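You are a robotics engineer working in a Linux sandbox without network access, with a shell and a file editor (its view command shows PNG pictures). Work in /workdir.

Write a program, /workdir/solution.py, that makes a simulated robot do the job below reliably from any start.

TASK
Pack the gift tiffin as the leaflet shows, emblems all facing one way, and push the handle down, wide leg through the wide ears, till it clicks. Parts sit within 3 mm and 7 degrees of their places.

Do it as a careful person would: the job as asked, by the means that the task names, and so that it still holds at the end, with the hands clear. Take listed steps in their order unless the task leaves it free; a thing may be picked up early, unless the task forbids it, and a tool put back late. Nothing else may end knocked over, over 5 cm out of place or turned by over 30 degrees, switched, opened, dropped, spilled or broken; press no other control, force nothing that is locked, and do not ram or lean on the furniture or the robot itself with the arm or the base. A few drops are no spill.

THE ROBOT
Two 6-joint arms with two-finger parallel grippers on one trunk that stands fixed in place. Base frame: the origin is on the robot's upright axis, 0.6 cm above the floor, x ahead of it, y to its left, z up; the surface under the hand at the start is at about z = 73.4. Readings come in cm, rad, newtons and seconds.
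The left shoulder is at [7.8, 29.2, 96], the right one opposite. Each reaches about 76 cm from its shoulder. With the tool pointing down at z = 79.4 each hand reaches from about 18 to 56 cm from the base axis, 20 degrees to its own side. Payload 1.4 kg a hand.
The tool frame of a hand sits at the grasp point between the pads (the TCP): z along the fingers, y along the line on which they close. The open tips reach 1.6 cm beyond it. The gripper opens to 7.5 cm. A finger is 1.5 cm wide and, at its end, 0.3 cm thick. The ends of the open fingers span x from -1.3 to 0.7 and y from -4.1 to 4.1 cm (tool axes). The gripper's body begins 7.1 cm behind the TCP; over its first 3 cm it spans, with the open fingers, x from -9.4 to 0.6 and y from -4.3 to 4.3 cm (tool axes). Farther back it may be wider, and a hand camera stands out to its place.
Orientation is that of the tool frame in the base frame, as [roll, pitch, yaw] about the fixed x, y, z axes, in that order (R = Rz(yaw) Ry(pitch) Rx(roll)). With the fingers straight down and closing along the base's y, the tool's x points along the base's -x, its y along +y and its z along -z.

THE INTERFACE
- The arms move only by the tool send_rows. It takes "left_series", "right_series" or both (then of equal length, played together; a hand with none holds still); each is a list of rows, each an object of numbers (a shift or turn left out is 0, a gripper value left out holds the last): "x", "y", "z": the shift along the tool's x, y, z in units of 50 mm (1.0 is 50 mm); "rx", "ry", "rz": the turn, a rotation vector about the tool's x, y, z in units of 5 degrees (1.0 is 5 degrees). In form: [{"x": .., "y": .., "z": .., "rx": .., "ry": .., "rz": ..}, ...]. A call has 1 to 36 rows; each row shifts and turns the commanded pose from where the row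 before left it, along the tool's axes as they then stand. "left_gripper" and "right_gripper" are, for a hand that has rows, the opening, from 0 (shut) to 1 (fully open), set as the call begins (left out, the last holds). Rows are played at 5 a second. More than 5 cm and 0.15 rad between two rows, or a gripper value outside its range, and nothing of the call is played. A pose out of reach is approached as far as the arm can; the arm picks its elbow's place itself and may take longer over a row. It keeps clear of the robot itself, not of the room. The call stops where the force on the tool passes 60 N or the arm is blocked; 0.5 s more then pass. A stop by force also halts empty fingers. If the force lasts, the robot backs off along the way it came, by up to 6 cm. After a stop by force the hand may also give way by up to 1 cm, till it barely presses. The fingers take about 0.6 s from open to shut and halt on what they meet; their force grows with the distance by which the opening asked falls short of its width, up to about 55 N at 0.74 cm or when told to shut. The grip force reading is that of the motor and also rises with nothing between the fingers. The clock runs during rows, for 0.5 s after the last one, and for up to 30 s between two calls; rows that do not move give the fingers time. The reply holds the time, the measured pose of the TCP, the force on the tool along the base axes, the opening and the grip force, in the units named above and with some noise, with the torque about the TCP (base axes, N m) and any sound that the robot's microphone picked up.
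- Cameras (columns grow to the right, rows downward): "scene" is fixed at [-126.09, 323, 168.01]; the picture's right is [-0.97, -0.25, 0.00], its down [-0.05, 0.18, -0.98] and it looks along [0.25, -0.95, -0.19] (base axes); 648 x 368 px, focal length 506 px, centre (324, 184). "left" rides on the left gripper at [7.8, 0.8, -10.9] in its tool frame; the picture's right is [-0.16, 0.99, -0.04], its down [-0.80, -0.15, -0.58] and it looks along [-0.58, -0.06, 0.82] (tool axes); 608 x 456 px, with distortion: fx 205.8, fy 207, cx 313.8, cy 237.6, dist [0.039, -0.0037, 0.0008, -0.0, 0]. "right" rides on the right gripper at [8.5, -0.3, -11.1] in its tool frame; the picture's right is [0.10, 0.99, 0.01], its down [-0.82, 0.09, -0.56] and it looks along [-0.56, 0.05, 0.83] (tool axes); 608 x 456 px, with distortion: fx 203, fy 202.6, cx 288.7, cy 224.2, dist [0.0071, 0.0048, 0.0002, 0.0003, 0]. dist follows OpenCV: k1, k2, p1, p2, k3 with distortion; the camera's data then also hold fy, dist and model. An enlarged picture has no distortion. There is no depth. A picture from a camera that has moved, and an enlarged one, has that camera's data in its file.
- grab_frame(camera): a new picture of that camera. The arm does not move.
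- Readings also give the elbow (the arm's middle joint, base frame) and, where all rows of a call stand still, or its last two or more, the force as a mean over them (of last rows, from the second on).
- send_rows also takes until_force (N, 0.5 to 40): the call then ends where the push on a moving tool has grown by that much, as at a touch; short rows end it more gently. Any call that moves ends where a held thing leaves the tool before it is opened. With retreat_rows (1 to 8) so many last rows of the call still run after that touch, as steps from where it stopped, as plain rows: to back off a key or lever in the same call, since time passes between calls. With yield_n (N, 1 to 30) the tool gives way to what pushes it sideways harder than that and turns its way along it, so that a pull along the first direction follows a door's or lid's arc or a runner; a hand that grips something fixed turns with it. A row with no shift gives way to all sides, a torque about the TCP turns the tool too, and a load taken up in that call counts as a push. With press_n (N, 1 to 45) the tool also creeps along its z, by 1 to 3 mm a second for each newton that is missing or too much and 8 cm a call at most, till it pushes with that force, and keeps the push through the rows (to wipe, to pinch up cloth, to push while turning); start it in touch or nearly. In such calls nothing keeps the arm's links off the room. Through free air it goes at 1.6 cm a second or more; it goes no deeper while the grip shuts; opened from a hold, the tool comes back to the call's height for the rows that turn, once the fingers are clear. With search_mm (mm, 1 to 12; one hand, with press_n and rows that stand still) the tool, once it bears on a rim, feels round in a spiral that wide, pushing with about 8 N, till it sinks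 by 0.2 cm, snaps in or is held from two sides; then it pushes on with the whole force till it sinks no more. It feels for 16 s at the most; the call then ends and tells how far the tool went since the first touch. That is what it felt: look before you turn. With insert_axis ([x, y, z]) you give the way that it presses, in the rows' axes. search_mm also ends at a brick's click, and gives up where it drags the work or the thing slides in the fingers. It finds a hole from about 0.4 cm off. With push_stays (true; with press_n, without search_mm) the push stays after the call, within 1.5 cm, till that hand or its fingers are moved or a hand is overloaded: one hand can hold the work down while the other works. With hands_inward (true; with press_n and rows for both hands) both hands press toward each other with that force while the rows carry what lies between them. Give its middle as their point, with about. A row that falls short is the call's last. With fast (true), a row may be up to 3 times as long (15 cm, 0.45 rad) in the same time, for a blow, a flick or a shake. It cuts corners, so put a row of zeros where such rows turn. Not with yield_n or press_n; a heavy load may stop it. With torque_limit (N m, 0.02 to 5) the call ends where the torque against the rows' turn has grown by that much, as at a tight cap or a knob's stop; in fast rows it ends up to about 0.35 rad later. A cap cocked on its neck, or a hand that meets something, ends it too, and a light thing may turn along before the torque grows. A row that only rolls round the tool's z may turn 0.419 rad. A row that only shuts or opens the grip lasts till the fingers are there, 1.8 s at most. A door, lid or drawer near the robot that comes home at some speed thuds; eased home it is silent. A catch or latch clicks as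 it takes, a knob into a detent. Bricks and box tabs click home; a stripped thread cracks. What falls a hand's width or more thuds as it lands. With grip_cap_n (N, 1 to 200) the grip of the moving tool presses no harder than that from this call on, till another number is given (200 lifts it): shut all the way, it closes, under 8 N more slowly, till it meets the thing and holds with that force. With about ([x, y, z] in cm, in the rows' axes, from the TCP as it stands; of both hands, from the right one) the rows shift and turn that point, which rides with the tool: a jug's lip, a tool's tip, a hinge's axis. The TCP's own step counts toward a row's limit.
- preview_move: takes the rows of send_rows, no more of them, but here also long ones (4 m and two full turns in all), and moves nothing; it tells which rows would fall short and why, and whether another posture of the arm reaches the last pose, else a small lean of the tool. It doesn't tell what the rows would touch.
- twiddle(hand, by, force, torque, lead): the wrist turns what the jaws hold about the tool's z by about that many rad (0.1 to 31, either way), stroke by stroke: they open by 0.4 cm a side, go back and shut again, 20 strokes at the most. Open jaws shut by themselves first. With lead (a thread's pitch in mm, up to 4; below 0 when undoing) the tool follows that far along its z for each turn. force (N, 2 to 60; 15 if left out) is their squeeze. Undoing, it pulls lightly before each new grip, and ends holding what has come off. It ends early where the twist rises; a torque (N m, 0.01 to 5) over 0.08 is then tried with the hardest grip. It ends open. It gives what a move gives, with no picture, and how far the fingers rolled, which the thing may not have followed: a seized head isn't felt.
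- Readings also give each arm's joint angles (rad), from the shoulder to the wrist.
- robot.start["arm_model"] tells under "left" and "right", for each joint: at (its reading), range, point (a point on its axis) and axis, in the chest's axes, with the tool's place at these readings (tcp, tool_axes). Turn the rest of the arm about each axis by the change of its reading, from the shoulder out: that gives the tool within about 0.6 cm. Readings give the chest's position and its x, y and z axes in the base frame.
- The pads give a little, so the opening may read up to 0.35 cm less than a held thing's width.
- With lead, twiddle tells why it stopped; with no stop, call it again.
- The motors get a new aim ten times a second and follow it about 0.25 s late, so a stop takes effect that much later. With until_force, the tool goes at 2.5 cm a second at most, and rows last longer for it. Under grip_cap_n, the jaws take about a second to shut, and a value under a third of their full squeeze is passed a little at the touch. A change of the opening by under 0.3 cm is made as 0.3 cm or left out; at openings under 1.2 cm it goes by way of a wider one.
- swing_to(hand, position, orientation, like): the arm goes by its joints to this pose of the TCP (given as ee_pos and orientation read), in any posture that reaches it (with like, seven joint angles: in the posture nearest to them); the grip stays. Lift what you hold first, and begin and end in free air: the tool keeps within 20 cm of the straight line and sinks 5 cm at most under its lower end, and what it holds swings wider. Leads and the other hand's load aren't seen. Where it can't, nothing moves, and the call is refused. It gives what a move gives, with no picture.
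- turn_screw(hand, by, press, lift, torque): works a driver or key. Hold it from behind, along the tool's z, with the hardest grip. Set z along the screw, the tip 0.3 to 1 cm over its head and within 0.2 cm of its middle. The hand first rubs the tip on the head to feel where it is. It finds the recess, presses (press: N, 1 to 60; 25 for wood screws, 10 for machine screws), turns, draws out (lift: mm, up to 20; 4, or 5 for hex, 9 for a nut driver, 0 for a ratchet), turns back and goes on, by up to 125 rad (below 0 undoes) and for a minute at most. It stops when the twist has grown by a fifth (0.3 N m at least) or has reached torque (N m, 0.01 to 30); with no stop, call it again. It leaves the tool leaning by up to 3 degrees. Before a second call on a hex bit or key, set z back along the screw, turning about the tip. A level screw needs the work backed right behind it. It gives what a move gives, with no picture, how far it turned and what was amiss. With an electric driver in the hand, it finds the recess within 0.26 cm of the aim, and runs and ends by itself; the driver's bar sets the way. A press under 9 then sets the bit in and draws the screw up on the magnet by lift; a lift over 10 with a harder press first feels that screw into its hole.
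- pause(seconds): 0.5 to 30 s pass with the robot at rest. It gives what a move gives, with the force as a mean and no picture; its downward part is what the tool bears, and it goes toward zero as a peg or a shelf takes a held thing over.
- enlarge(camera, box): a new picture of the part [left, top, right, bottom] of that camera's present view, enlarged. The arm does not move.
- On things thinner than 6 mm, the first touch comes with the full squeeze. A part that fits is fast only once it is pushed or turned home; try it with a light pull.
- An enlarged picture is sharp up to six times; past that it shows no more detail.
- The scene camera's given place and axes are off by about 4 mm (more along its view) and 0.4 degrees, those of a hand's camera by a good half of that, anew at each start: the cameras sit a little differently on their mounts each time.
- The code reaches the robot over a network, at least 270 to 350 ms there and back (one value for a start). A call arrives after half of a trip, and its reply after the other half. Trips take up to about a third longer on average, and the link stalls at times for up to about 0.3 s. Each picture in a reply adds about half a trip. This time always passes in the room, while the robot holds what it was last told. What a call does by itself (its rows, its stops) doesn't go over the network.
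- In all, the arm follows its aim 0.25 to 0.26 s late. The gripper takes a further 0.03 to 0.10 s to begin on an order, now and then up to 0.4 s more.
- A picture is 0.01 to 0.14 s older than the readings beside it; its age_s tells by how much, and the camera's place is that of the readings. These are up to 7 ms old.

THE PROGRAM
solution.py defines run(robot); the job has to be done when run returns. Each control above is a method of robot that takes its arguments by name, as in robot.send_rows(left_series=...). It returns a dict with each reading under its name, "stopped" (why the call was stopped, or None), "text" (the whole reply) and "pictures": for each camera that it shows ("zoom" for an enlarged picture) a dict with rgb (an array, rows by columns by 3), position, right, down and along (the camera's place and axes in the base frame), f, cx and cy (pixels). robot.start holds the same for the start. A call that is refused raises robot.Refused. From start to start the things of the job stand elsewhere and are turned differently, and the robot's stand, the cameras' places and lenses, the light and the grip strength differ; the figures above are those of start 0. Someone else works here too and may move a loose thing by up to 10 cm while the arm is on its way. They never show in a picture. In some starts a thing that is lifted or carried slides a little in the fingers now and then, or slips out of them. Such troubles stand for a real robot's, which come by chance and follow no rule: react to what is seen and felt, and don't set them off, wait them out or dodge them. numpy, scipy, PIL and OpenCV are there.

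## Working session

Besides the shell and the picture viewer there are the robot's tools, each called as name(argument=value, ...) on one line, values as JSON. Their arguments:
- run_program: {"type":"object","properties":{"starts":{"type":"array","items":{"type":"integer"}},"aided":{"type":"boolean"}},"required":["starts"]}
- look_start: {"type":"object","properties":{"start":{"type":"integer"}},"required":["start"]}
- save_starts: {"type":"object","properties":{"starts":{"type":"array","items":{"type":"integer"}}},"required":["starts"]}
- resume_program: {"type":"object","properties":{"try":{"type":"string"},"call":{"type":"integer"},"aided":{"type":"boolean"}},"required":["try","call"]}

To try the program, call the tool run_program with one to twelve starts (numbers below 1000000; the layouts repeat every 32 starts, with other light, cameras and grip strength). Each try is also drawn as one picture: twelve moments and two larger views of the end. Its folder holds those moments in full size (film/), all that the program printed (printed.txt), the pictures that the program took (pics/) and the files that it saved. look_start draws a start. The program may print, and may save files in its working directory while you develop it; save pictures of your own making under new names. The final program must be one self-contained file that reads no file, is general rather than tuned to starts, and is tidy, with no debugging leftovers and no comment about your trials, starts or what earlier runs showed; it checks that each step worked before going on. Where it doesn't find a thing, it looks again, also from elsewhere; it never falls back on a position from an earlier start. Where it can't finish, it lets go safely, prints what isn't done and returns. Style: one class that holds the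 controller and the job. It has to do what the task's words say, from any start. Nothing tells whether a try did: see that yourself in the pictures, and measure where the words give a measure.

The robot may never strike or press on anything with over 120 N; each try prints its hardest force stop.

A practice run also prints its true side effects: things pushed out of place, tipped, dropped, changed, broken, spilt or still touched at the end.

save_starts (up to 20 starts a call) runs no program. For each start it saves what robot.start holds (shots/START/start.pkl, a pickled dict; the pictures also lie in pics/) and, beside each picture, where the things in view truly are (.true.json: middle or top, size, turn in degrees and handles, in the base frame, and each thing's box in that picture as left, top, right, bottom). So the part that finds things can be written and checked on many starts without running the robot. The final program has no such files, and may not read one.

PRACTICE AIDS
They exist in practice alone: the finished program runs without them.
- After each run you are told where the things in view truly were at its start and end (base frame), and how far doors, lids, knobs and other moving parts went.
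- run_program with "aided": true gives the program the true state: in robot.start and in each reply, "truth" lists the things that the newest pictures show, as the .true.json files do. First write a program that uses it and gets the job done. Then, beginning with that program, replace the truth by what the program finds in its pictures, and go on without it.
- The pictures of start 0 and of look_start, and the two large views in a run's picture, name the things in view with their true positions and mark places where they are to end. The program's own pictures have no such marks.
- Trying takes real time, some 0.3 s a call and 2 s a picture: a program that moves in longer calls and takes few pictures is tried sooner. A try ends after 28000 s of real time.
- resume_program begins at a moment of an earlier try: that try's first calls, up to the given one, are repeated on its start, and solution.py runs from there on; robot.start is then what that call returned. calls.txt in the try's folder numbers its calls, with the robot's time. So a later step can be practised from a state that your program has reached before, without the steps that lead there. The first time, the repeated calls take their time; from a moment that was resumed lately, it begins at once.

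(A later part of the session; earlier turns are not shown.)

```bash
cd /workdir && wc -l src/*.py && cat build.sh && cat dev/x_tub.py
```

```text
  110 src/a_geometry.py
   75 src/b_arms.py
   38 src/c_shapes.py
   81 src/d_parts.py
  246 src/e_vision.py
   80 src/f_room.py
 1094 src/g_job.py
 1724 total
#!/bin/sh
# build.sh [dev [state.pkl]]
cd /workdir
cat src/*.py > solution.py
[ "$1" = dev ] && cat dev/harness.py >> solution.py
[ -n "$2" ] && python3 - "$2" <<'P' >> solution.py
import sys,zlib,base64
print("RESUME = %d, %r"%(int(sys.argv[1][-8:-4]),base64.b64encode(zlib.compress(open(sys.argv[1],'rb').read()))))
P
python3 -c "import ast;ast.parse(open('solution.py').read())"; wc solution.py

def _peek(s, arm, tub, tag, z):
    view = s.picture(arm, s.solids_of(s.base, s.base.pose) + s.solids_of(tub, tub.pose), 0.8)
    seat, height = s.seat_of(tub), TUB.ring[1] * s.scale
    fit = s.match(view, tub, [shift(z=z) @ seat], 1.0, 0.03)
    if fit is None:
        return _say("PEEK", tag, "none")
    P = view.camera @ stretched(fit.pose, s.scale)
    top = apply(P, [0, 0, height])[0]
    ray, excess = top - view.camera[:3, 3], top[2] - seat[2, 3] - height - z
    T = s.tool(arm)
    R = turn(Z, -yaw_of(T))[:2, :2]
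    _say("PEEK", tag, "world", _f((top - ray * excess / ray[2] - seat[:3, 3])[:2]), "tool", _f(R @ (top - ray * excess / ray[2] - seat[:3, 3])[:2]), "free", _f(R @ (top - seat[:3, 3])[:2]), "ex %.2f" % excess,
         "tilt", _f(R @ P[:2, 2] / DEG, 1), "believed", _f(R @ (tub.pose - seat)[:2, 3]), "z %.2f sup %.2f" % (z, fit.support), _rel(s, tub)[:22])
_wrap("grip", None, lambda s, arm, t: t.shape is TUB and s.is_over_stack(t.pose) and _peek(s, arm, t, "a", 0))
_wrap("let_go", lambda s, r, arm: _H.t.shape is TUB and s.is_over_stack(_H.t.pose) and _peek(s, arm, _H.t, "c", 0),
      lambda s, arm: (setattr(_H, "t", arm.load), _H.t.shape is TUB and s.is_over_stack(_H.t.pose) and _peek(s, arm, _H.t, "b", (arm.load.pose - s.seat_of(arm.load))[2, 3])))
_is = TiffinPacker.is_seated
def _never(s, t):
    r = _is(s, t)
    if t.corrections >= NSLIDES:
        raise SystemExit
    return r and t.shape is not TUB
TiffinPacker.is_seated = _never
NSLIDES = 5
```

```bash
cd /workdir && sed -n 1,420p src/g_job.py
```

```text
# ---------------------------------------------------------------- The job

# What may be wrong at first: log of the parts' size, the table's height, and for each arm its
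# joint zeros, the joints' sag for each cm of overhang, its base and its camera's seat.
ARM_DOUBT = [0.015, 0.02, 0.015, 0.05, 0.05, 0.05, 1e-6, 3e-4, 2e-4, 1e-4, 1e-4, 1e-4,
             1.0, 1.0, 1.0, 0.05, 0.05, 0.05, 0.005, 0.005, 0.005]
MODEL_DOUBT = np.array([0.03, 1.2] + 2 * ARM_DOUBT)
LEAST_WIDTH = {"tin": 0.12, "tub": 4.6, "lid": 1.4, "handle": 1.3}
CAMERA_WANDER = np.array([0.05, 0.05, 0.07, 0.002, 0.002, 0.002])


class TiffinPacker:
    """Drives both arms through the job. A step that goes wrong raises RuntimeError."""

    def __init__(self, robot):
        self.robot, self.reading = robot, robot.start
        self.model = np.zeros(len(MODEL_DOUBT))
        self.spots, self.sightings, self.misfit = [], [], 0.0
        self.things = [Record(name=name, shape=shape, tint=np.array(tint), tints=[], level=level, pose=None,
                              spot=None, lost=True, lead=0.0, corrections=0, packed=False,
                              rest=STAND_FLOOR if shape is HANDLE else 0.0)
                       for name, shape, tint, level in STEPS]
        self.surveyed = False
        self.stand = None
        self.footing = []
        self.site = None
        self.drift = np.zeros(6)
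        self.clicked = False
        self.setbacks = 0
        self.arms = []
        for index, name in enumerate(SHOULDERS):
            tool = self.read_tool(name)
            joints = solve_joints(name, tool)[0]
            lens = robot.start["pictures"][name]
            camera = inv(tool) @ camera_of(lens)
            self.arms.append(Record(
                name=name, wanted=joints, command=joints, lead=np.zeros(6), lens=make_view(lens),
                given_camera=camera, camera=camera, table_colour=None, opening=FULL_OPENING,
                load=None, hold=None, loose=False, origin=None, plan=None, tries=0, way_out=None,
                parked=False, columns=2 + 21 * index + np.arange(21)))
        self.busy = self.arms[0]

    # ------------------------------------------------------------ Calibration

    @property
    def scale(self):
        return np.exp(self.model[0])

    @property
    def table(self):
        return 74.0 + self.model[1]

    @property
    def packed(self):
        return [thing for thing in self.things if thing.packed]

    @property
    def missing(self):
        return [thing.name for thing in self.things if thing.lost]

    @property
    def base(self):
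        """The top tin of the stack."""
        return next((thing for thing in self.packed[::-1] if thing.shape.kind == "tin"), None)

    def read_tool(self, name):
        rotation = Rotation.from_euler("xyz", self.reading[name + "_orientation"]).as_rotvec()
        return from_vector([*self.reading[name + "_ee_pos"], *rotation])

    def true_frames(self, arm, joints):
        zeros, sag, base, _ = np.split(self.model[arm.columns], [6, 12, 15])
        joints = joints + zeros + sag * overhangs(arm.name, joints)
        return shift(*base) @ np.array(joint_frames(arm.name, joints))

    def joints_for(self, arm, tool):
        """The joint readings at which the tool truly has this pose, and their slack."""
        zeros, sag, base, _ = np.split(self.model[arm.columns], [6, 12, 15])
        tool = shift(*-base) @ tool
        offsets = zeros + sag * overhangs(arm.name, solve_joints(arm.name, tool, zeros)[0])
        return solve_joints(arm.name, tool, offsets)

    def tool(self, arm):
        return self.true_frames(arm, solve_joints(arm.name, self.read_tool(arm.name))[0])[-1]

    def aim(self, arm):
        return self.true_frames(arm, arm.wanted)[-1]

    def camera_seat(self, arm):
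        return from_vector(self.model[arm.columns[15:]]) @ arm.camera

    def linearised(self, sighting):
        """Where a sighting puts its part, the slopes by the model, and the arm's and fit's noise."""
        frames = self.true_frames(sighting.arm, sighting.joints)
        camera = frames[-1] @ self.camera_seat(sighting.arm)
        pose = camera @ stretched(sighting.pose, self.scale)
        swings = motion_slopes(frames, pose[:3, 3])
        joints = np.transpose([swings[k][:, 3 + axis] for k, (_, axis) in enumerate(LINKS)])
        sag = joints * overhangs(sighting.arm.name, sighting.joints)
        ray = np.r_[(pose - camera)[:3, 3], 0, 0, 0]
        wander = motion_slopes([camera], pose[:3, 3])[0] * CAMERA_WANDER
        axes = np.kron(np.eye(2), pose[:3, :3])
        noise = axes @ sighting.covariance @ axes.T + np.outer(ray, ray) * 0.003**2
        return pose, np.c_[ray, joints, sag, np.eye(6, 3), swings[-1]], wander @ wander.T, noise

    def adjust(self):
        """One least-squares step on the model and the spots where parts stood; gives the misfit."""
        count = len(self.model)
        terms = [(np.arange(count), np.eye(count), self.model, np.diag(MODEL_DOUBT**2))]
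        for index, spot in enumerate(self.spots):
            spot.columns = count + 6 * index + np.arange(6)
            if spot.rest is not None:
                height = spot.rest * self.scale
                miss = [spot.pose[2, 3] - self.table - height, -spot.pose[1, 2], spot.pose[0, 2]]
                slopes = np.c_[[-height, 0, 0], [-1, 0, 0], np.eye(3)]
                terms.append(([0, 1, *spot.columns[2:5]], slopes, miss, np.diag(spot.play)**2))
        for sighting in self.sightings:
            spot = self.spots[sighting.spot]
            pose, slopes, wander, noise = self.linearised(sighting)
            miss = difference(pose, spot.pose)
            spot.latest = displaced(spot.pose, wander @ np.linalg.solve(wander + noise, miss))
            terms.append(([0, *sighting.arm.columns, *spot.columns], np.c_[slopes, -np.eye(6)],
                          miss, wander + noise))
        step, misfit = least_squares(terms, count + 6 * len(self.spots))
        self.model = self.model + step[:count]
        for spot in self.spots:
            spot.pose = displaced(spot.pose, step[spot.columns])
        return misfit

    def record(self, view, thing, fit):
        """Adds a sighting at the part's last spot or else at a new one; False if neither fits."""
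        loose = thing.shape.kind == "handle"
        fresh = Record(pose=view.camera @ stretched(fit.pose, self.scale), rest=thing.rest,
                       play=[0.15, 0.04, 0.04] if loose else [0.04, 0.003, 0.003])
        covariance = inv(fit.information + np.diag([1] * 5 + [100])) + np.diag([0] * 3 + [0.004**2] * 3)
        for spot in [len(self.spots)] if thing.spot is None else [thing.spot, len(self.spots)]:
            before = copy.deepcopy((self.model, self.spots))
            if spot == len(self.spots):
                self.spots.append(fresh)
            self.sightings.append(Record(arm=view.arm, joints=view.joints, spot=spot, pose=fit.pose,
                                         covariance=covariance))
            misfit = [self.adjust() for _ in range(3)][-1]
            if misfit < self.misfit + 40:
                self.misfit, thing.spot, thing.lost = misfit, spot, False
                thing.tints += fit.tints
                for other in self.things:
                    if other.spot is not None:
                        other.pose = self.spots[other.spot].latest
                for other in self.packed:
                    if other is not self.base:
                        rise = (other.rest - self.base.rest) * self.scale
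                        other.spot, other.pose = None, shift(z=rise) @ self.base.pose
                if thing.rest in (0, STAND_FLOOR):
                    self.footing.append(spot)
                if thing.rest == STAND_FLOOR:
                    self.stand = spot
                view.camera = self.true_frames(view.arm, view.joints)[-1] @ self.camera_seat(view.arm)
                return True
            self.model, self.spots = before
            self.sightings.pop()
        return False

    # ------------------------------------------------------------ Seeing

    def solids_of(self, thing, pose):
        return [apply(pose, corners * self.scale) for corners in thing.shape.solids]

    def in_view(self, view, pose):
        """A part's pose in the camera's frame, as if the part had its nominal size."""
        return stretched(inv(view.camera) @ pose, 1 / self.scale)

    def picture(self, arm, solids=None, margin=1.0):
        """A new view from a hand: all that it sees, or enlarged round the given solids."""
        size = np.array(arm.lens.clear.shape[::-1])
        low, high = 0 * size, size
        if solids is not None:
            points = apply(inv(self.tool(arm) @ self.camera_seat(arm)), np.vstack(solids))
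            low = project(arm.lens, points - [margin, margin, 0]).min(axis=0).clip(0, size - 80)
            high = project(arm.lens, points + [margin, margin, 0]).max(axis=0).clip(low + 80, size)
        reply = self.robot.enlarge(camera=arm.name, box=[int(edge) for edge in (*low, *high)])
        view = make_view(reply["pictures"]["zoom"])
        tool = camera_of(reply["pictures"]["zoom"]) @ inv(arm.given_camera)
        view.arm, view.joints = arm, solve_joints(arm.name, tool)[0]
        view.camera = self.true_frames(arm, view.joints)[-1] @ self.camera_seat(arm)
        return view

    def seat_camera(self, arm):
        """Finds the camera's true place on its hand by the fingertips, and the table's colour."""
        view = self.picture(arm, [apply(self.tool(arm), tip) for tip in FINGERTIPS.solids])
        fit = fit_shape(view, FINGERTIPS, [inv(arm.given_camera)], 1.0, 0.001, -1.1)
        error = (arm.given_camera @ fit.pose)[:3, 3]
        if fit.support > 0.6 and norm(error) < 1.3:
            arm.camera = shift(*-error) @ arm.given_camera
        lens = self.uncovered(Record(**vars(arm.lens), arm=arm))
        pixels = project(lens, apply(inv(view.camera), block(range(35, 58), range(-15, 30), [self.table])))
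        arm.table_colour = np.median(pixels_at(lens.rgb, pixels[pixels_at(lens.clear, pixels) > 0]), axis=0)

    def near_wall(self, view):
        """The pixels in which the top tin's wall stands before what is in the tin."""
        pose, height = inv(view.camera) @ self.base.pose, self.base.shape.height
        mouth = apply(pose, lathe([(4.42, height), (4.42, height + 1)]) * self.scale)
        return area_of(view, self.solids_of(self.base, pose)[:1], 0.1) & (1 - area_of(view, [mouth], -0.1))

    def uncovered(self, view, thing=None, pose=None):
        """The view without what the fingers cover, and what covers a part at the given pose."""
        to_camera = inv(self.camera_seat(view.arm))
        covered = area_of(view, [apply(to_camera, piece) for piece in gripper_solids(self.width(view.arm))], 0.2)
        stacked = thing and self.is_over_stack(pose)
        if stacked and thing.shape is TUB:
            covered |= self.near_wall(view)
        for other in self.things if thing else []:
            if other is thing or other.lost or other.packed and stacked:
                continue
            mine, theirs = inv(view.camera) @ pose, inv(view.camera) @ other.pose
            nearer = norm(apply(theirs, other.shape.middle)) < norm(apply(mine, thing.shape.middle))
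            if nearer or other is view.arm.load:
                area = area_of(view, self.solids_of(other, theirs), 0.15)
                inside = other.shape is TUB and self.is_over_stack(other.pose)
                covered |= area & (1 - self.near_wall(view)) if inside else area
        view = Record(**{**vars(view), "clear": view.clear & (1 - covered)})
        if thing:
            beam = apply(inv(view.camera), AROUND_BEAM)
            view.unsure = area_of(view, [beam[beam[:, 2] > 1]], 0)
        return view

    def sunk_depth(self, thing, pose):
        """How much of a part's foot is hidden in the stack or in the handle's stand."""
        if thing.rest == STAND_FLOOR:
            return STAND_TOP - STAND_FLOOR + 0.2
        if thing.shape is TUB or thing.rest == 0 or not self.is_over_stack(pose):
            return -1.0
        if thing.packed:
            return 0.8
        return self.base.shape.height - (pose - self.base.pose)[2, 3] / self.scale + (-0.3 if thing.shape is LID else 0.3)

    def may_be(self, thing, tints):
        """Whether tints are those of a part; before the parts are told apart, of any of its shape."""
        alike = [other for other in self.things if other.shape is thing.shape]
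        if not tints:
            return False
        if not self.surveyed:
            return max(likeness(tints[0], other.tint) for other in alike) > 0.15
        nearest = min(alike, key=lambda other: norm(other.tint - tints[0]))
        return (nearest.tint == thing.tint).all() and likeness(tints[0], thing.tint) > 0.15

    def overlay(self, view, thing, pose, spreads=SPREADS[-1:], doubt=0.01):
        """Draws a part's outline onto the edges right beside it, with no search."""
        return snap_outline(self.uncovered(view, thing, pose), thing.shape, self.in_view(view, pose),
                            self.sunk_depth(thing, pose), [doubt] * 3, spreads)

    def match(self, view, thing, guesses, reach, lean, rough=False):
        """Fits a part near the guessed poses; None unless its outline and its paint are there."""
        view = self.uncovered(view, thing, guesses[0])
        poses = self.in_view(view, guesses)
        if apply(poses[0], thing.shape.middle)[0, 2] < 6:
            return None
        known = thing.shape.turns is None or thing.packed or self.is_over_stack(guesses[0]) and not thing.lost
        fit = fit_shape(view, thing.shape, poses, reach, lean, self.sunk_depth(thing, guesses[0]),
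                        () if rough else (0,) if known else (0, np.pi))
        if fit.shown * fit.support < 0.28 or fit.support < (0.5 if rough else 0.7 if thing.lost else 0.6):
            return None
        paint = paint_of(view, thing.shape, fit.pose)
        tints = [] if paint is None or fit.shown < 0.6 else [tint_of(paint, view.arm.table_colour)]
        if thing.lost and not self.may_be(thing, tints):
            return None
        if not known and not rough:
            agrees = fit.pose[:3, 0] @ poses[0][:3, 0]
            earlier = 0.0 if thing.lost or abs(agrees) < 0.9 else np.sign(agrees) * min(thing.lead, 20)
            lead = fit.merit - fit.rival.merit + earlier
            thing.lead, fit = abs(lead), fit if lead >= 0 else fit.rival
        return Record(**vars(fit), tints=tints)

    def measure(self, view, thing, guess=None, reach=1.5):
        """Measures a standing part in a view; False if it is not there."""
        unsure = sum(sighting.arm is view.arm for sighting in self.sightings) < 3
        lean = 0.06 if unsure or thing.rest in (None, STAND_FLOOR) else 0.015
        guess = thing.pose if guess is None else guess
        fit = self.match(view, thing, [guess], 4.5 if unsure and not thing.lost else reach, lean)
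        return fit is not None and self.record(view, thing, fit)

    def refit_handle(self, view, tool):
        """Fits the held handle, which may have shifted, swung and rolled about its bar."""
        arm, bar = view.arm, shift(z=BAR * self.scale)
        view, slips = self.uncovered(view), np.zeros((24, 4))
        for share, grain in ((1, 0.25), (0.25, 0.16), (0.08, 0.1)):
            slips = slips[:, None] + np.random.uniform(-share, share, (24, 400, 4)) * [1.3, 1.3, 20, 28]
            x, z, swing, roll = np.moveaxis(slips, -1, 0)
            poses = tool @ shift(x, 0, z) @ swung(arm.hold @ bar @ turn(X, roll * DEG) @ inv(bar), swing)
            scores = outline_scores(view, HANDLE, self.in_view(view, poses), grain)
            best = np.argsort(-scores.max(axis=1))
            best = best, scores[best].argmax(axis=1)
            slips, poses = slips[best], poses[best]
        return max((self.overlay(view, arm.load, pose, SPREADS[1:], 0.05) for pose in poses[:4]),
                   key=lambda fit: fit.merit)

    def measure_load(self, view):
        """Measures how the load sits in the fingers.

        It may be where it was, a little beside it, or have slipped farther; a greater change counts
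        only if it fits the picture clearly better.
        """
        arm, thing, camera = view.arm, view.arm.load, self.camera_seat(view.arm)
        tool = view.camera @ inv(camera)
        fits = [self.overlay(view, thing, tool @ arm.hold)]
        fits[0].pose = self.in_view(view, tool @ arm.hold)
        if fits[0].shown > 0.55 and self.sunk_depth(thing, tool @ arm.hold) < 1:
            fits.append(self.overlay(view, thing, tool @ arm.hold, SPREADS))
            for swings in ([0], [0, 7, -7, 14, -14], [0, 22, -22, 30, -30, 40, -40]):
                fit = (self.refit_handle(view, tool) if thing.shape is HANDLE
                       else self.match(view, thing, tool @ swung(arm.hold, swings), 1.5, 0.08))
                fits += [fit] if fit else []
                if max(fit.support for fit in fits) > 0.8:
                    break
        caution = 0.035 if thing.shape is TUB else 0.01
        trust = [fit.support - caution * index - 0.02 * norm((fit.pose - fits[0].pose)[:3, 3])
                 for index, fit in enumerate(fits)]
        fit = fits[np.argmax(trust)]
        arm.loose = max(trust) < 0.53 and fit.shown > 0.15
        if arm.loose:
            raise RuntimeError(f"the {thing.name} is not as it was in the fingers")
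        arm.hold = camera @ stretched(fit.pose, self.scale)
        thing.pose = tool @ arm.hold

    def measure_tub(self, view, tub):
        """Measures a tub in the top tin, where the ray to its lid meets the height it must have."""
        seat, height = self.seat_of(tub), TUB.ring[1] * self.scale
        fit = self.match(view, tub, [seat], 2.0, 0.03)
        if fit is None:
            return False
        top = apply(view.camera @ stretched(fit.pose, self.scale), [0, 0, height])[0]
        ray, excess = top - view.camera[:3, 3], top[2] - seat[2, 3] - height
        tub.pose = shift(*top - ray * excess / ray[2]) @ shift(z=-height)
        return abs(excess) < 1.2

    def look(self, arm, *things, reach=1.5):
        """Measures the load and the given parts in one picture; a part that should show and doesn't is lost."""
        shown = [*things, arm.load] if arm.load else things
        view = self.picture(arm, [solid for thing in shown for solid in self.solids_of(thing, thing.pose)], reach)
        if arm.load:
            self.measure_load(view)
        for thing in things:
            if not self.measure(view, thing, reach=reach) and self.overlay(view, thing, thing.pose).shown > 0.4:
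                thing.lost = True
                raise RuntimeError(f"the {thing.name} is not where it was")
        return view

    def candidates(self, view, thing):
        """Places on the table at which a view shows the part's round edge, or the handle's wood."""
        radius, height = thing.shape.ring
        xs, ys = np.mgrid[8:84:0.2, -58:92:0.2]
        seen = apply(inv(view.camera), np.dstack([xs, ys, 0 * xs + self.table + (thing.rest + height) * self.scale]))
        pixels = np.float32(project(view, seen))
        clear = pixels_at(self.uncovered(view).clear, pixels) * (norm(seen, axis=2) < 68)
        if radius:
            image = cv2.remap(view.image, pixels, None, cv2.INTER_LINEAR)
            scores = ring_scores(image, clear, radius * self.scale / 0.2)
        else:
            wood = likeness(tint_of(cv2.blur(view.rgb, (3, 3)), view.arm.table_colour), thing.tint)
            wood = pixels_at(wood, pixels) * clear
            scores = cv2.GaussianBlur(wood, (0, 0), 4) - cv2.GaussianBlur(wood, (0, 0), 12)
            scores = 3 * cv2.GaussianBlur(scores.clip(0)**2, (0, 0), 9)**0.5
        for other in self.things:
            if not other.lost and other.rest == thing.rest:
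                scores[np.hypot(xs - other.pose[0, 3], ys - other.pose[1, 3]) < 5] = 0
        for _ in range(6):
            best = np.unravel_index(scores.argmax(), scores.shape)
            if scores[best] > 0.3:
                yield shift(xs[best], ys[best], self.table + thing.rest * self.scale)
            scores[np.hypot(xs - xs[best], ys - ys[best]) < 4] = 0

    def spot_in(self, view, thing):
        """Tries the likely places of a lost part in a wide view, then enlarged; True if found."""
        view.camera = self.true_frames(view.arm, view.joints)[-1] @ self.camera_seat(view.arm)
        if not thing.packed:
            thing.rest = STAND_FLOOR if thing.shape is HANDLE else 0.0
        yaws = np.arange(0, 180, 15 if thing.shape is HANDLE else 180) * DEG
        fits = [self.match(view, thing, place @ turn(Z, yaws), 3.0, 0.04, rough=True)
                for place in self.candidates(view, thing)]
        for fit in sorted(filter(None, fits), key=lambda fit: -fit.support)[:3]:
            guess = view.camera @ stretched(fit.pose, self.scale)
            taken = any(norm((other.pose - guess)[:2, 3]) < 4.5 for other in self.things
                        if not other.lost and other.rest == thing.rest)
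            if not taken and self.measure(self.picture(view.arm, self.solids_of(thing, guess), 1.5), thing, guess):
                return True
        return False

    def search(self, arm):
        """Looks for all lost parts from where the hand is; tubs first, as they fix the table's height."""
        view, missed = self.picture(arm), []
        for thing in sorted(self.things, key=lambda thing: thing.shape is not TUB):
            ready = thing.shape is TUB or any(sighting.arm is arm for sighting in self.sightings)
            vain = not self.surveyed and any(shape is thing.shape for shape in missed)
            if thing.lost and ready and not vain and not self.spot_in(view, thing):
                missed.append(thing.shape)

    def tell_apart(self):
        """Gives the parts of each shape the names that suit their paints best, and notes the paints."""
        for shape in (TUB, FLAT_TIN):
            alike = [thing for thing in self.things if thing.shape is shape]
            order = min(itertools.permutations(map(copy.copy, alike)), key=lambda order: norm(
                [np.median(seen.tints, axis=0) - thing.tint for seen, thing in zip(order, alike)]))
            for seen, thing in zip(order, alike):
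                thing.pose, thing.spot, thing.lead, thing.tints = seen.pose, seen.spot, seen.lead, seen.tints
        self.things[1].tints = self.things[2].tints = self.things[1].tints + self.things[2].tints
        for thing in self.things:
            thing.tint = np.median(thing.tints, axis=0)
        self.surveyed = True

    def review(self, arm, count):
        """Measures again a few known parts in plain view, far apart, to calibrate the arm."""
        lens = self.uncovered(Record(**vars(arm.lens), arm=arm))
        to_camera = inv(self.tool(arm) @ self.camera_seat(arm))
        plain = [thing for thing in self.things if not thing.lost and thing.shape is not HANDLE
                 and pixels_at(lens.clear, project(lens, self.solids_of(thing, to_camera @ thing.pose)[0])).all()
                 and norm((to_camera @ thing.pose)[:3, 3]) < 60]
        plain.sort(key=lambda thing: (to_camera @ thing.pose)[0, 3])
        chosen = [plain[k] for k in set(np.linspace(0, len(plain) - 1, count).astype(int)) if plain]
        for thing in sorted(chosen, key=lambda thing: thing.shape is TUB):
            self.measure(self.picture(arm, self.solids_of(thing, thing.pose), 4), thing, reach=2.5)

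    def inspect(self, thing):
```

```bash
cd /workdir && sed -n 420,780p src/g_job.py
```

```text
    def inspect(self, thing):
        """Looks for a part on the stack, from above; if it is not there, it counts as lost."""
        top = apply(self.seat_of(thing), [0, 0, thing.shape.height * self.scale])[0]
        top[2] = max(top[2], self.base.pose[2, 3] + self.base.shape.height * self.scale)
        plan = self.plan_view(top, (10 if thing.shape is TUB else 35) * DEG)
        self.travel(plan.arm, plan.tool, opening=FULL_OPENING)
        if thing.shape is TUB:
            view = self.look(plan.arm, self.base)
            thing.lost = not self.measure_tub(view, thing)
        else:
            view = self.picture(plan.arm, self.solids_of(thing, self.seat_of(thing)), 3)
            thing.rest = None
            thing.lost = not self.measure(view, thing, self.seat_of(thing), 3)

    def survey(self):
        """Finds every lost part, from one lookout after another; the first round calibrates too."""
        for index, (hand, *angles) in enumerate(LOOKOUTS):
            arm, calibrating = self.arms[hand == "right"], not self.surveyed and index < 6
            if calibrating or self.missing:
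                self.travel(arm, self.perch(arm, *np.radians(angles)), opening=FULL_OPENING)
            if calibrating:
                self.review(arm, 3)
            if self.missing:
                self.search(arm)
        if self.missing:
            raise RuntimeError("not found: " + ", ".join(self.missing))
        if not self.surveyed:
            self.tell_apart()

    # ------------------------------------------------------------ Moving

    def send(self, arm, joints, rest=2, opening=None, **options):
        """Plays joint angles as rows, then stands still for a few rows."""
        joints = np.vstack([arm.command, *joints])
        rows = rows_along(joint_frames(arm.name, joints)[-1]) if len(joints) > 1 else []
        rows += [{"x": 0.0}] * rest
        arm.command, arm.parked = joints[-1], False
        if opening is not None:
            arm.opening = opening
            options[arm.name + "_gripper"] = float(np.clip(opening / FULL_OPENING, 0, 1))
        for first in range(0, len(rows), 36):
            self.reading = self.robot.send_rows(**{arm.name + "_series": rows[first:first + 36]}, **options)
            if arm.load:
                arm.load.pose = self.tool(arm) @ arm.hold
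            self.clicked |= bool(re.search("heard:.*(snap|click)", self.reading["text"]))
            if self.reading["stopped"] or "out of reach" in self.reading["text"]:
                arm.wanted = arm.command = solve_joints(arm.name, self.read_tool(arm.name))[0]
                arm.lead = np.zeros(6)
                raise RuntimeError(f"the {arm.name} hand stopped: {self.reading['stopped'] or 'out of reach'}")

    def follow(self, arm, poses, **options):
        joints, slack = self.joints_for(arm, poses)
        if slack.min() < -0.03:
            raise RuntimeError(f"a pose is out of the {arm.name} hand's reach")
        arm.wanted = joints[-1]
        self.send(arm, (joints + arm.lead).clip(JOINT_LOW + 0.005, JOINT_HIGH - 0.005), **options)

    def miss(self, arm, goal):
        """How far the load, or else the fingertips, are from where the goal would put them."""
        point = arm.hold if arm.load else shift(z=TIP)
        return difference(goal @ point, self.tool(arm) @ point)

    def step(self, arm, goal, gain=(0.6, 0.6, 0.6, 0, 0, 0), **options):
        """A short straight move that also makes up a share of what the last one missed by."""
        point = arm.hold if arm.load else shift(z=TIP)
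        beyond = displaced(goal @ point, self.miss(arm, self.aim(arm)) * gain) @ inv(point)
        lead = arm.lead + self.joints_for(arm, beyond)[0] - self.joints_for(arm, goal)[0]
        arm.lead = lead / max(1, (abs(lead) / [0.04, 0.06, 0.06, 0.12, 0.1, 0.1]).max())
        self.follow(arm, straight(arm.name, self.aim(arm), goal, pace=0.35), **options)

    def settle(self, arm, goal, within, tries=6, twist=0.03):
        """Steps to a goal until the soft joints have brought the hand there, within cm and twist."""
        miss = np.zeros(6)
        for attempt in range(tries):
            miss, before = self.miss(arm, goal), miss
            crooked = norm(miss[3:]) > twist and attempt < tries - 3
            if attempt and norm(miss[:3] * [1, 1, 0.5]) < within and not crooked:
                return
            overshot = attempt > 1 and miss[:3] @ unit(before[:3]) < -0.12
            self.step(arm, goal, [0.35 if overshot else 0.75] * 3 + [0.9 * crooked] * 3, rest=3)
            if self.push_on(arm) > 16:
                raise RuntimeError(f"the {arm.name} hand bears on something")

    def lower(self, arm, goal, heights, limit=np.inf, gain=0.6):
        """Steps to heights above a goal, or until the push on the hand has grown by a limit."""
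        pushes = []
        for height in heights:
            self.step(arm, shift(z=height) @ goal, (gain, gain, 0.6, 0, 0, 0))
            pushes.append(self.push_on(arm))
            if pushes[-1] > np.clip(pushes[0], 2, 6) + limit:
                return

    def creep(self, arm, offset):
        """Shifts the hand in steps so small that it does not overshoot."""
        start = self.aim(arm)
        for share in np.linspace(0, 1, int(norm(offset) / 0.1) + 2)[1:]:
            self.step(arm, shift(*share * offset) @ start, [0.3] * 3 + [0] * 3)
        for _ in range(8):
            if self.miss(arm, self.aim(arm))[:3] @ unit(offset) > 0.04:
                self.step(arm, self.aim(arm))

    def room(self, without=(), posts=(), floor=0.0):
        """What a hand has to keep clear of, apart from the given parts."""
        posts = [*posts, *[(*base[:2], 6.5, 102.0) for base in SHOULDERS.values()]]
        for thing in self.things:
            if thing.pose is not None and not any(thing is other for other in without):
                posts += self.posts_of(thing.shape, thing.pose)
        if self.stand is not None:
            blocks = apply(levelled(self.spots[self.stand].pose), block([-5, 0, 5], [0], [0]))
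            posts += [(x, y, 4.8, self.table + STAND_TOP * self.scale) for x, y, _ in blocks]
        near = [[6, -60], [6, 60], [30, -50], [30, 45]]
        fence = ConvexHull(near + [self.spots[spot].pose[:2, 3] for spot in self.footing]).equations
        return Record(posts=posts, fence=fence, table=self.table, floor=self.table + floor)

    def posts_of(self, shape, pose):
        tops = [(apply(pose, np.array([x, 0, top]) * self.scale)[0], radius) for x, radius, top in shape.posts]
        return [(x, y, radius * self.scale, z) for (x, y, z), radius in tops]

    def route(self, arm, goal):
        """The shortest clear way to a goal by two corners, one near either end."""
        room = self.room([arm.load], floor=3.5)
        balls = hand_balls(FULL_OPENING if arm.load is None else self.width(arm), arm.camera)
        if arm.load:
            holds = swung(arm.hold, [0, 40, -40] if arm.loose else [0])
            points = np.vstack(apply(shift(z=2 * arm.loose) @ holds, arm.load.shape.points[::11] * self.scale))
            balls = np.r_[balls, np.c_[points, np.zeros(len(points))]]
        ends = np.array([self.aim(arm), goal])
        gaps, slack = clearance(room, balls, ends), min(self.joints_for(arm, ends)[1].min(), 0.05)

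        def is_clear(start, end, margin):
            poses = straight(arm.name, start, end)
            away = norm(poses[:, None, :3, 3] - ends[:, :3, 3], axis=2)
            wanted = (gaps - 0.3 + 0.15 * away).min(axis=1).clip(None, margin)
            return (self.joints_for(arm, poses)[1].min() > slack - 0.01
                    and (clearance(room, balls, poses) > wanted).all())

        def corners(end, sidesteps, margin):
            steps = np.transpose(grid([8, 0, -5, -12, -24], sidesteps, [0, 2, 4, 8, 13, 19, 25]))
            steps = apply(turn(Z, bearing(SHOULDERS[arm.name], end[:3, 3])), steps)
            return [corner for corner in shift(*steps.T) @ end if is_clear(end, corner, margin)]

        def length(way):
            sides = norm(np.diff(np.array(way)[:, :3, 3], axis=0), axis=1)
            return sides.sum() + 2 * (sides > 0.1).sum()

        for sidesteps, margin in (([0], 2.0), ([0, 7, -7, 16, -16], 2.0), ([0, 4, -4, 11, -11], 1.0)):
            ways = itertools.product(ends[:1], *[corners(end, sidesteps, margin) for end in ends], [goal])
            for way in sorted(ways, key=length)[:1500]:
                if is_clear(*way[1:3], margin):
                    return np.concatenate([straight(arm.name, *pair) for pair in zip(way, way[1:])])
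        raise RuntimeError(f"the {arm.name} hand finds no clear way")

    def perch(self, arm, heading, tilt, roll=0.0):
        """A pose high over the table and near the shoulder."""
        pose = turn(Z, heading) @ shift(28 + 12 * tilt, 0, 3 + 6 * tilt) @ pointing(0, tilt)
        joints = solve_joints(arm.name, shift(*SHOULDERS[arm.name]) @ pose)[0]
        return self.true_frames(arm, joints + [0, 0, 0, 0, 0, roll])[-1]

    def park(self, arm):
        if not arm.parked:
            arm.way_out = None
            self.follow(arm, self.route(arm, self.perch(arm, PARKING[arm.name], 8 * DEG)), rest=0)
            arm.parked = True

    def travel(self, arm, goal, **options):
        self.park(self.arms[arm is self.arms[0]])
        self.busy, arm.way_out = arm, None
        self.follow(arm, self.route(arm, goal), rest=3, **options)
        arm.way_out = goal

    def withdraw(self, arm):
        if arm.way_out is not None:
            self.step(arm, arm.way_out, 0)
            arm.way_out = None

    def width(self, arm):
        return self.reading[arm.name + "_gripper_width"]

    def push_on(self, arm):
        return self.reading[arm.name + "_ft_force"][2]

    # ------------------------------------------------------------ Planning

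    def effort(self, arm, tools, room, opening, rises=(0, CARRY)):
        """How awkward each tool pose is, there and lifted; over BLOCKED if it cannot be taken."""
        poses = shift(z=np.reshape(rises, (-1,) + (1,) * (tools.ndim - 2))) @ tools
        joints, slack = self.joints_for(arm, poses)
        slack = slack.min(axis=0)
        gap = np.zeros(slack.shape)
        balls = hand_balls(opening, arm.camera)
        gap[slack > 0.04] = clearance(room, balls, poses[:, slack > 0.04]).min(axis=0)
        cost = 0.1 / slack.clip(0.01) + 1.5 / gap.clip(0.1, 3) + 0.25 * (joints[0, ..., 4:]**2).sum(axis=-1)
        return np.where(gap > 0.5, cost, BLOCKED + 20 - 10 * gap - 100 * slack.clip(None, 0.04))

    def variety(self, size):
        """Costs that grow with the setbacks, so that what keeps failing is tried in other ways."""
        return np.random.default_rng(self.setbacks).random(size) * np.clip(2 * self.setbacks - 2, 0, 8)

    def easiest(self, tools, costs, room, opening, rises):
        """The arm and the tool pose of least effort; the poses are given for each arm or for both."""
        tools = np.broadcast_to(tools, (2, *np.shape(tools)[-3:]))
        costs = costs + np.array([self.effort(arm, poses, room, opening, rises) + (arm is not self.busy)
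                                  for arm, poses in zip(self.arms, tools)])
        costs += self.variety(costs.shape)
        side, way = np.unravel_index(costs.argmin(), costs.shape)
        return Record(cost=costs.min(), arm=self.arms[side], tool=tools[side, way])

    def grips(self, thing, final):
        """Grasps, their costs and the opening for a part; fewer if it is to go into a tin."""
        depth, opening, tilts = {"tin": (2.2, 3.4, [-10, 0, 10, 20, 32, 44, 54]),
                                 "tub": (1.5, FULL_OPENING, [0, 10, 20, 30, 38, 45, 51, 57]),
                                 "lid": (1.15, 4.2, [0, 10, 20, 30, 38, 45, 51]),
                                 "handle": (1.3, 4.5, [40, 50, 60, 70])}[thing.shape.kind]
        if final and thing.shape is TUB:
            depth, tilts = (0.65, [14]) if thing is self.things[1] else (1.15, [12, 20, 28])
        return *grasps_of(thing.shape, self.scale, depth, tilts), opening

    def efforts(self, thing, pose, room, final, rises=(0, CARRY)):
        """The effort of holding a part at a pose, as [arm, way to hold it, turn about it]."""
        grasps, costs, opening = self.grips(thing, final)
        return np.array([self.effort(arm, pose @ grasps, room, opening, rises) + costs[:, None] / 2
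                         for arm in self.arms])

    def plan(self, thing, goal, rooms, final, start=None):
        """The best arm and grasp to take a part to a goal, with the rooms at either end."""
        start = thing.pose if start is None else start
        rises = (0, 7, 13.5) if thing.shape is HANDLE else (0, 10 if thing is self.things[1] and final else CARRY)
        costs = (self.efforts(thing, start, rooms[0], final)
                 + self.efforts(thing, goal, rooms[1], final, rises).min(axis=2, keepdims=True))
        costs += self.variety(costs.shape)
        side, *way = np.unravel_index(costs.argmin(), costs.shape)
        grasps, _, opening = self.grips(thing, final)
        return Record(cost=costs.min(), arm=self.arms[side], grasp=grasps[tuple(way)], opening=opening, goal=goal, final=final)

    def free_places(self, thing, middle, count):
        """Places on the table among the parts, with room round them and near a wanted middle."""
        points = np.transpose(grid(np.arange(26, 60, 1.0), np.arange(-35, 65, 1.0)))
        edge = ConvexHull([self.spots[spot].pose[:2, 3] for spot in self.footing]).equations
        points = points[(points @ edge[:, :2].T + edge[:, 2]).max(axis=1) < 0]
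        posts = np.array(self.room([thing]).posts)
        gaps = (norm(points[:, None] - posts[:, :2], axis=2) - posts[:, 2]).min(axis=1)
        gaps -= abs(thing.shape.points[:, 0]).max() * self.scale
        costs = np.where(gaps > 1, norm(points - middle, axis=1) + 25 / gaps.clip(1, 6), np.inf)
        for _ in range(count):
            if np.isfinite(costs.min()):
                best = points[costs.argmin()]
                costs[norm(points - best, axis=1) < 3.5] = np.inf
                yield shift(*best, self.table)

    def plan_stopover(self, thing, goal, rooms):
        """A move to a free place from which the part can be taken anew, to go on to its goal."""
        if thing.shape is HANDLE:
            raise RuntimeError("no hand can bring the handle to the tiffin")
        options = []
        yaws = np.arange(0, 360, 360 if thing.shape.turns is None else 45) * DEG
        middle = np.array([38, np.clip(thing.pose[1, 3], -15, 25)])
        for place in self.free_places(thing, middle, 20):
            for pose in place @ turn(Z, yaws):
                option = self.plan(thing, pose, (rooms[0], rooms[0]), False)
                if option.cost < BLOCKED:
                    option.cost += self.plan(thing, goal, rooms, True, pose).cost
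                options += [option] if option.cost < BLOCKED else []
            if len(options) >= 8:
                break
        if not options:
            raise RuntimeError(f"no hand can bring the {thing.name} to its place")
        return min(options, key=lambda option: option.cost)

    def plan_press(self, thing, pose, room):
        """The best arm and tool pose to push the lid or the handle down, with the wrist above it."""
        if thing.shape is HANDLE:
            height, headings, rolls = BAR * self.scale - 0.9, [0, 180], np.arange(-15, 16, 3)
        else:
            height, headings, rolls = LID.height * self.scale, np.arange(0, 360, 15), [0]
        heading, tilt, roll = np.radians(grid(headings, np.arange(10, 29, 3), rolls))
        tools = (levelled(pose) @ shift(z=height) @ turn(X, roll) @ pointing(heading, tilt)
                 @ shift(-0.4 * (thing.shape is LID), 0, -TIP))
        levers = np.array([overhangs(hand, solve_joints(hand, tools)[0]) for hand in SHOULDERS])
        return self.easiest(tools, (levers[..., 3:]**2).sum(axis=-1) / 2, room, 4.6, (-1, 3.5))

    def plan_view(self, point, slant):
        """The best arm and tool pose to see a point past the fingers, that far from straight down."""
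        heading, tilt, distance = grid(np.arange(-90, 91, 30) * DEG, np.arange(-15, 45, 5) * DEG, [17, 20, 23, 26])
        sight = np.outer(distance, [-np.sin(17 * DEG), 0, np.cos(17 * DEG)])
        tools = [shift(*point) @ pointing(bearing(SHOULDERS[arm.name], point) + heading, tilt)
                 @ shift(*-(arm.camera[:3, 3] + sight).T) for arm in self.arms]
        costs = ((tilt + 17 * DEG - slant) / (8 * DEG))**2
        return self.easiest(tools, costs, self.room(), FULL_OPENING, (0, -1))

    def site_cost(self, site):
        """How awkward the whole job is with the deep tin standing at a site."""
        total, base, posts = 0.0, site, self.posts_of(DEEP_TIN, site)
        for index, thing in enumerate(self.things[1:], 2):
            seat = base @ shift(z=thing.level * self.scale)
            rooms = self.room(self.things[:index], posts), self.room(self.things[:index])
            cost = self.plan(thing, seat, rooms, True).cost
            if thing.shape is HANDLE:
                cost += self.plan_press(thing, seat, rooms[1]).cost
            elif cost > 12:
                cost = min(cost, 8 + self.efforts(thing, thing.pose, rooms[0], False).min()
                           + self.efforts(thing, seat, rooms[1], True).min())
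            total += min(cost, BLOCKED)
            posts = posts + self.posts_of(thing.shape, seat)
            base = seat if thing.shape.kind == "tin" else base
        return total

    def choose_site(self):
        """Where and how turned the deep tin is best set, for both arms and for the handle."""
        deep, handle = self.things[0], self.things[-1]
        options = [(self.site_cost(levelled(deep.pose)), levelled(deep.pose))]
        empty, full = self.room(self.things), self.room([deep])
        rise = shift(z=sum(thing.level for thing in self.things if thing.shape.turns is not None) * self.scale)
        for place in self.free_places(deep, np.array([34, 0]), 12):
            yaws = [bearing(base, place[:3, 3]) + angle * DEG for base in SHOULDERS.values()
                    for angle in (90, -90, 60, -60, 120, -120)]
            for site in place @ turn(Z, yaws):
                if self.plan(handle, rise @ site, (empty, empty), True).cost < BLOCKED:
                    move = min(self.plan(deep, site, (full, full), True).cost, 15)
                    options.append((self.site_cost(site) + move, site))
        return min(options, key=lambda option: option[0])[1]

    # ------------------------------------------------------------ Handling

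    def seat_of(self, thing):
        """Where a part belongs: on the top tin, but nearer to the line of the tins below."""
        return displaced(levelled(self.base.pose), -self.drift) @ shift(z=thing.level * self.scale)

    def is_over_stack(self, pose):
        return self.base is not None and norm((pose - self.base.pose)[:2, 3]) < 4

    def is_seated(self, thing):
        """Whether a part sits centred, fully down and, if it has ears, in line with the top tin."""
        miss = difference(thing.pose, self.seat_of(thing))
        twist = 0.0 if thing.shape.turns is None else abs(miss[5])
        if thing.shape is TUB:
            return norm(miss[:2]) < min(0.16 + 0.02 * thing.corrections, 0.25)
        if thing.shape is HANDLE:
            return norm(miss[:2]) < 1.2 and miss[2] < 0.7 and twist < 12 * DEG
        return norm(miss[:2]) < 1.5 and miss[2] < 0.6 and lean_of(thing.pose) < 2.6 * DEG and twist < 2.5 * DEG

    def bring(self, thing, goal):
        """Moves a part to its goal, or to a stopover from which it can be taken better."""
        stack = self.packed if self.is_over_stack(thing.pose) else []
        rooms = self.room([thing, *stack]), self.room([thing, *self.packed])
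        plan = self.plan(thing, goal, rooms, True)
        if plan.cost > BLOCKED:
            plan = self.plan_stopover(thing, goal, rooms)
        self.pick(thing, plan, rooms[0])
        self.deliver(plan.arm)

    def pick(self, thing, plan, room):
        arm = plan.arm

        def hover(distance):
            upright = thing.rest not in (None, STAND_FLOOR)
            grasp = (levelled(thing.pose) if upright else thing.pose) @ plan.grasp
            return grasp @ shift(z=-distance) if thing.shape is HANDLE else shift(z=distance) @ grasp

        self.travel(arm, hover(CARRY), opening=plan.opening)
        self.look(arm, thing, reach=2.5)
        moved = norm(difference(hover(CARRY), arm.way_out) * [1, 1, 1, 6, 6, 6])
```

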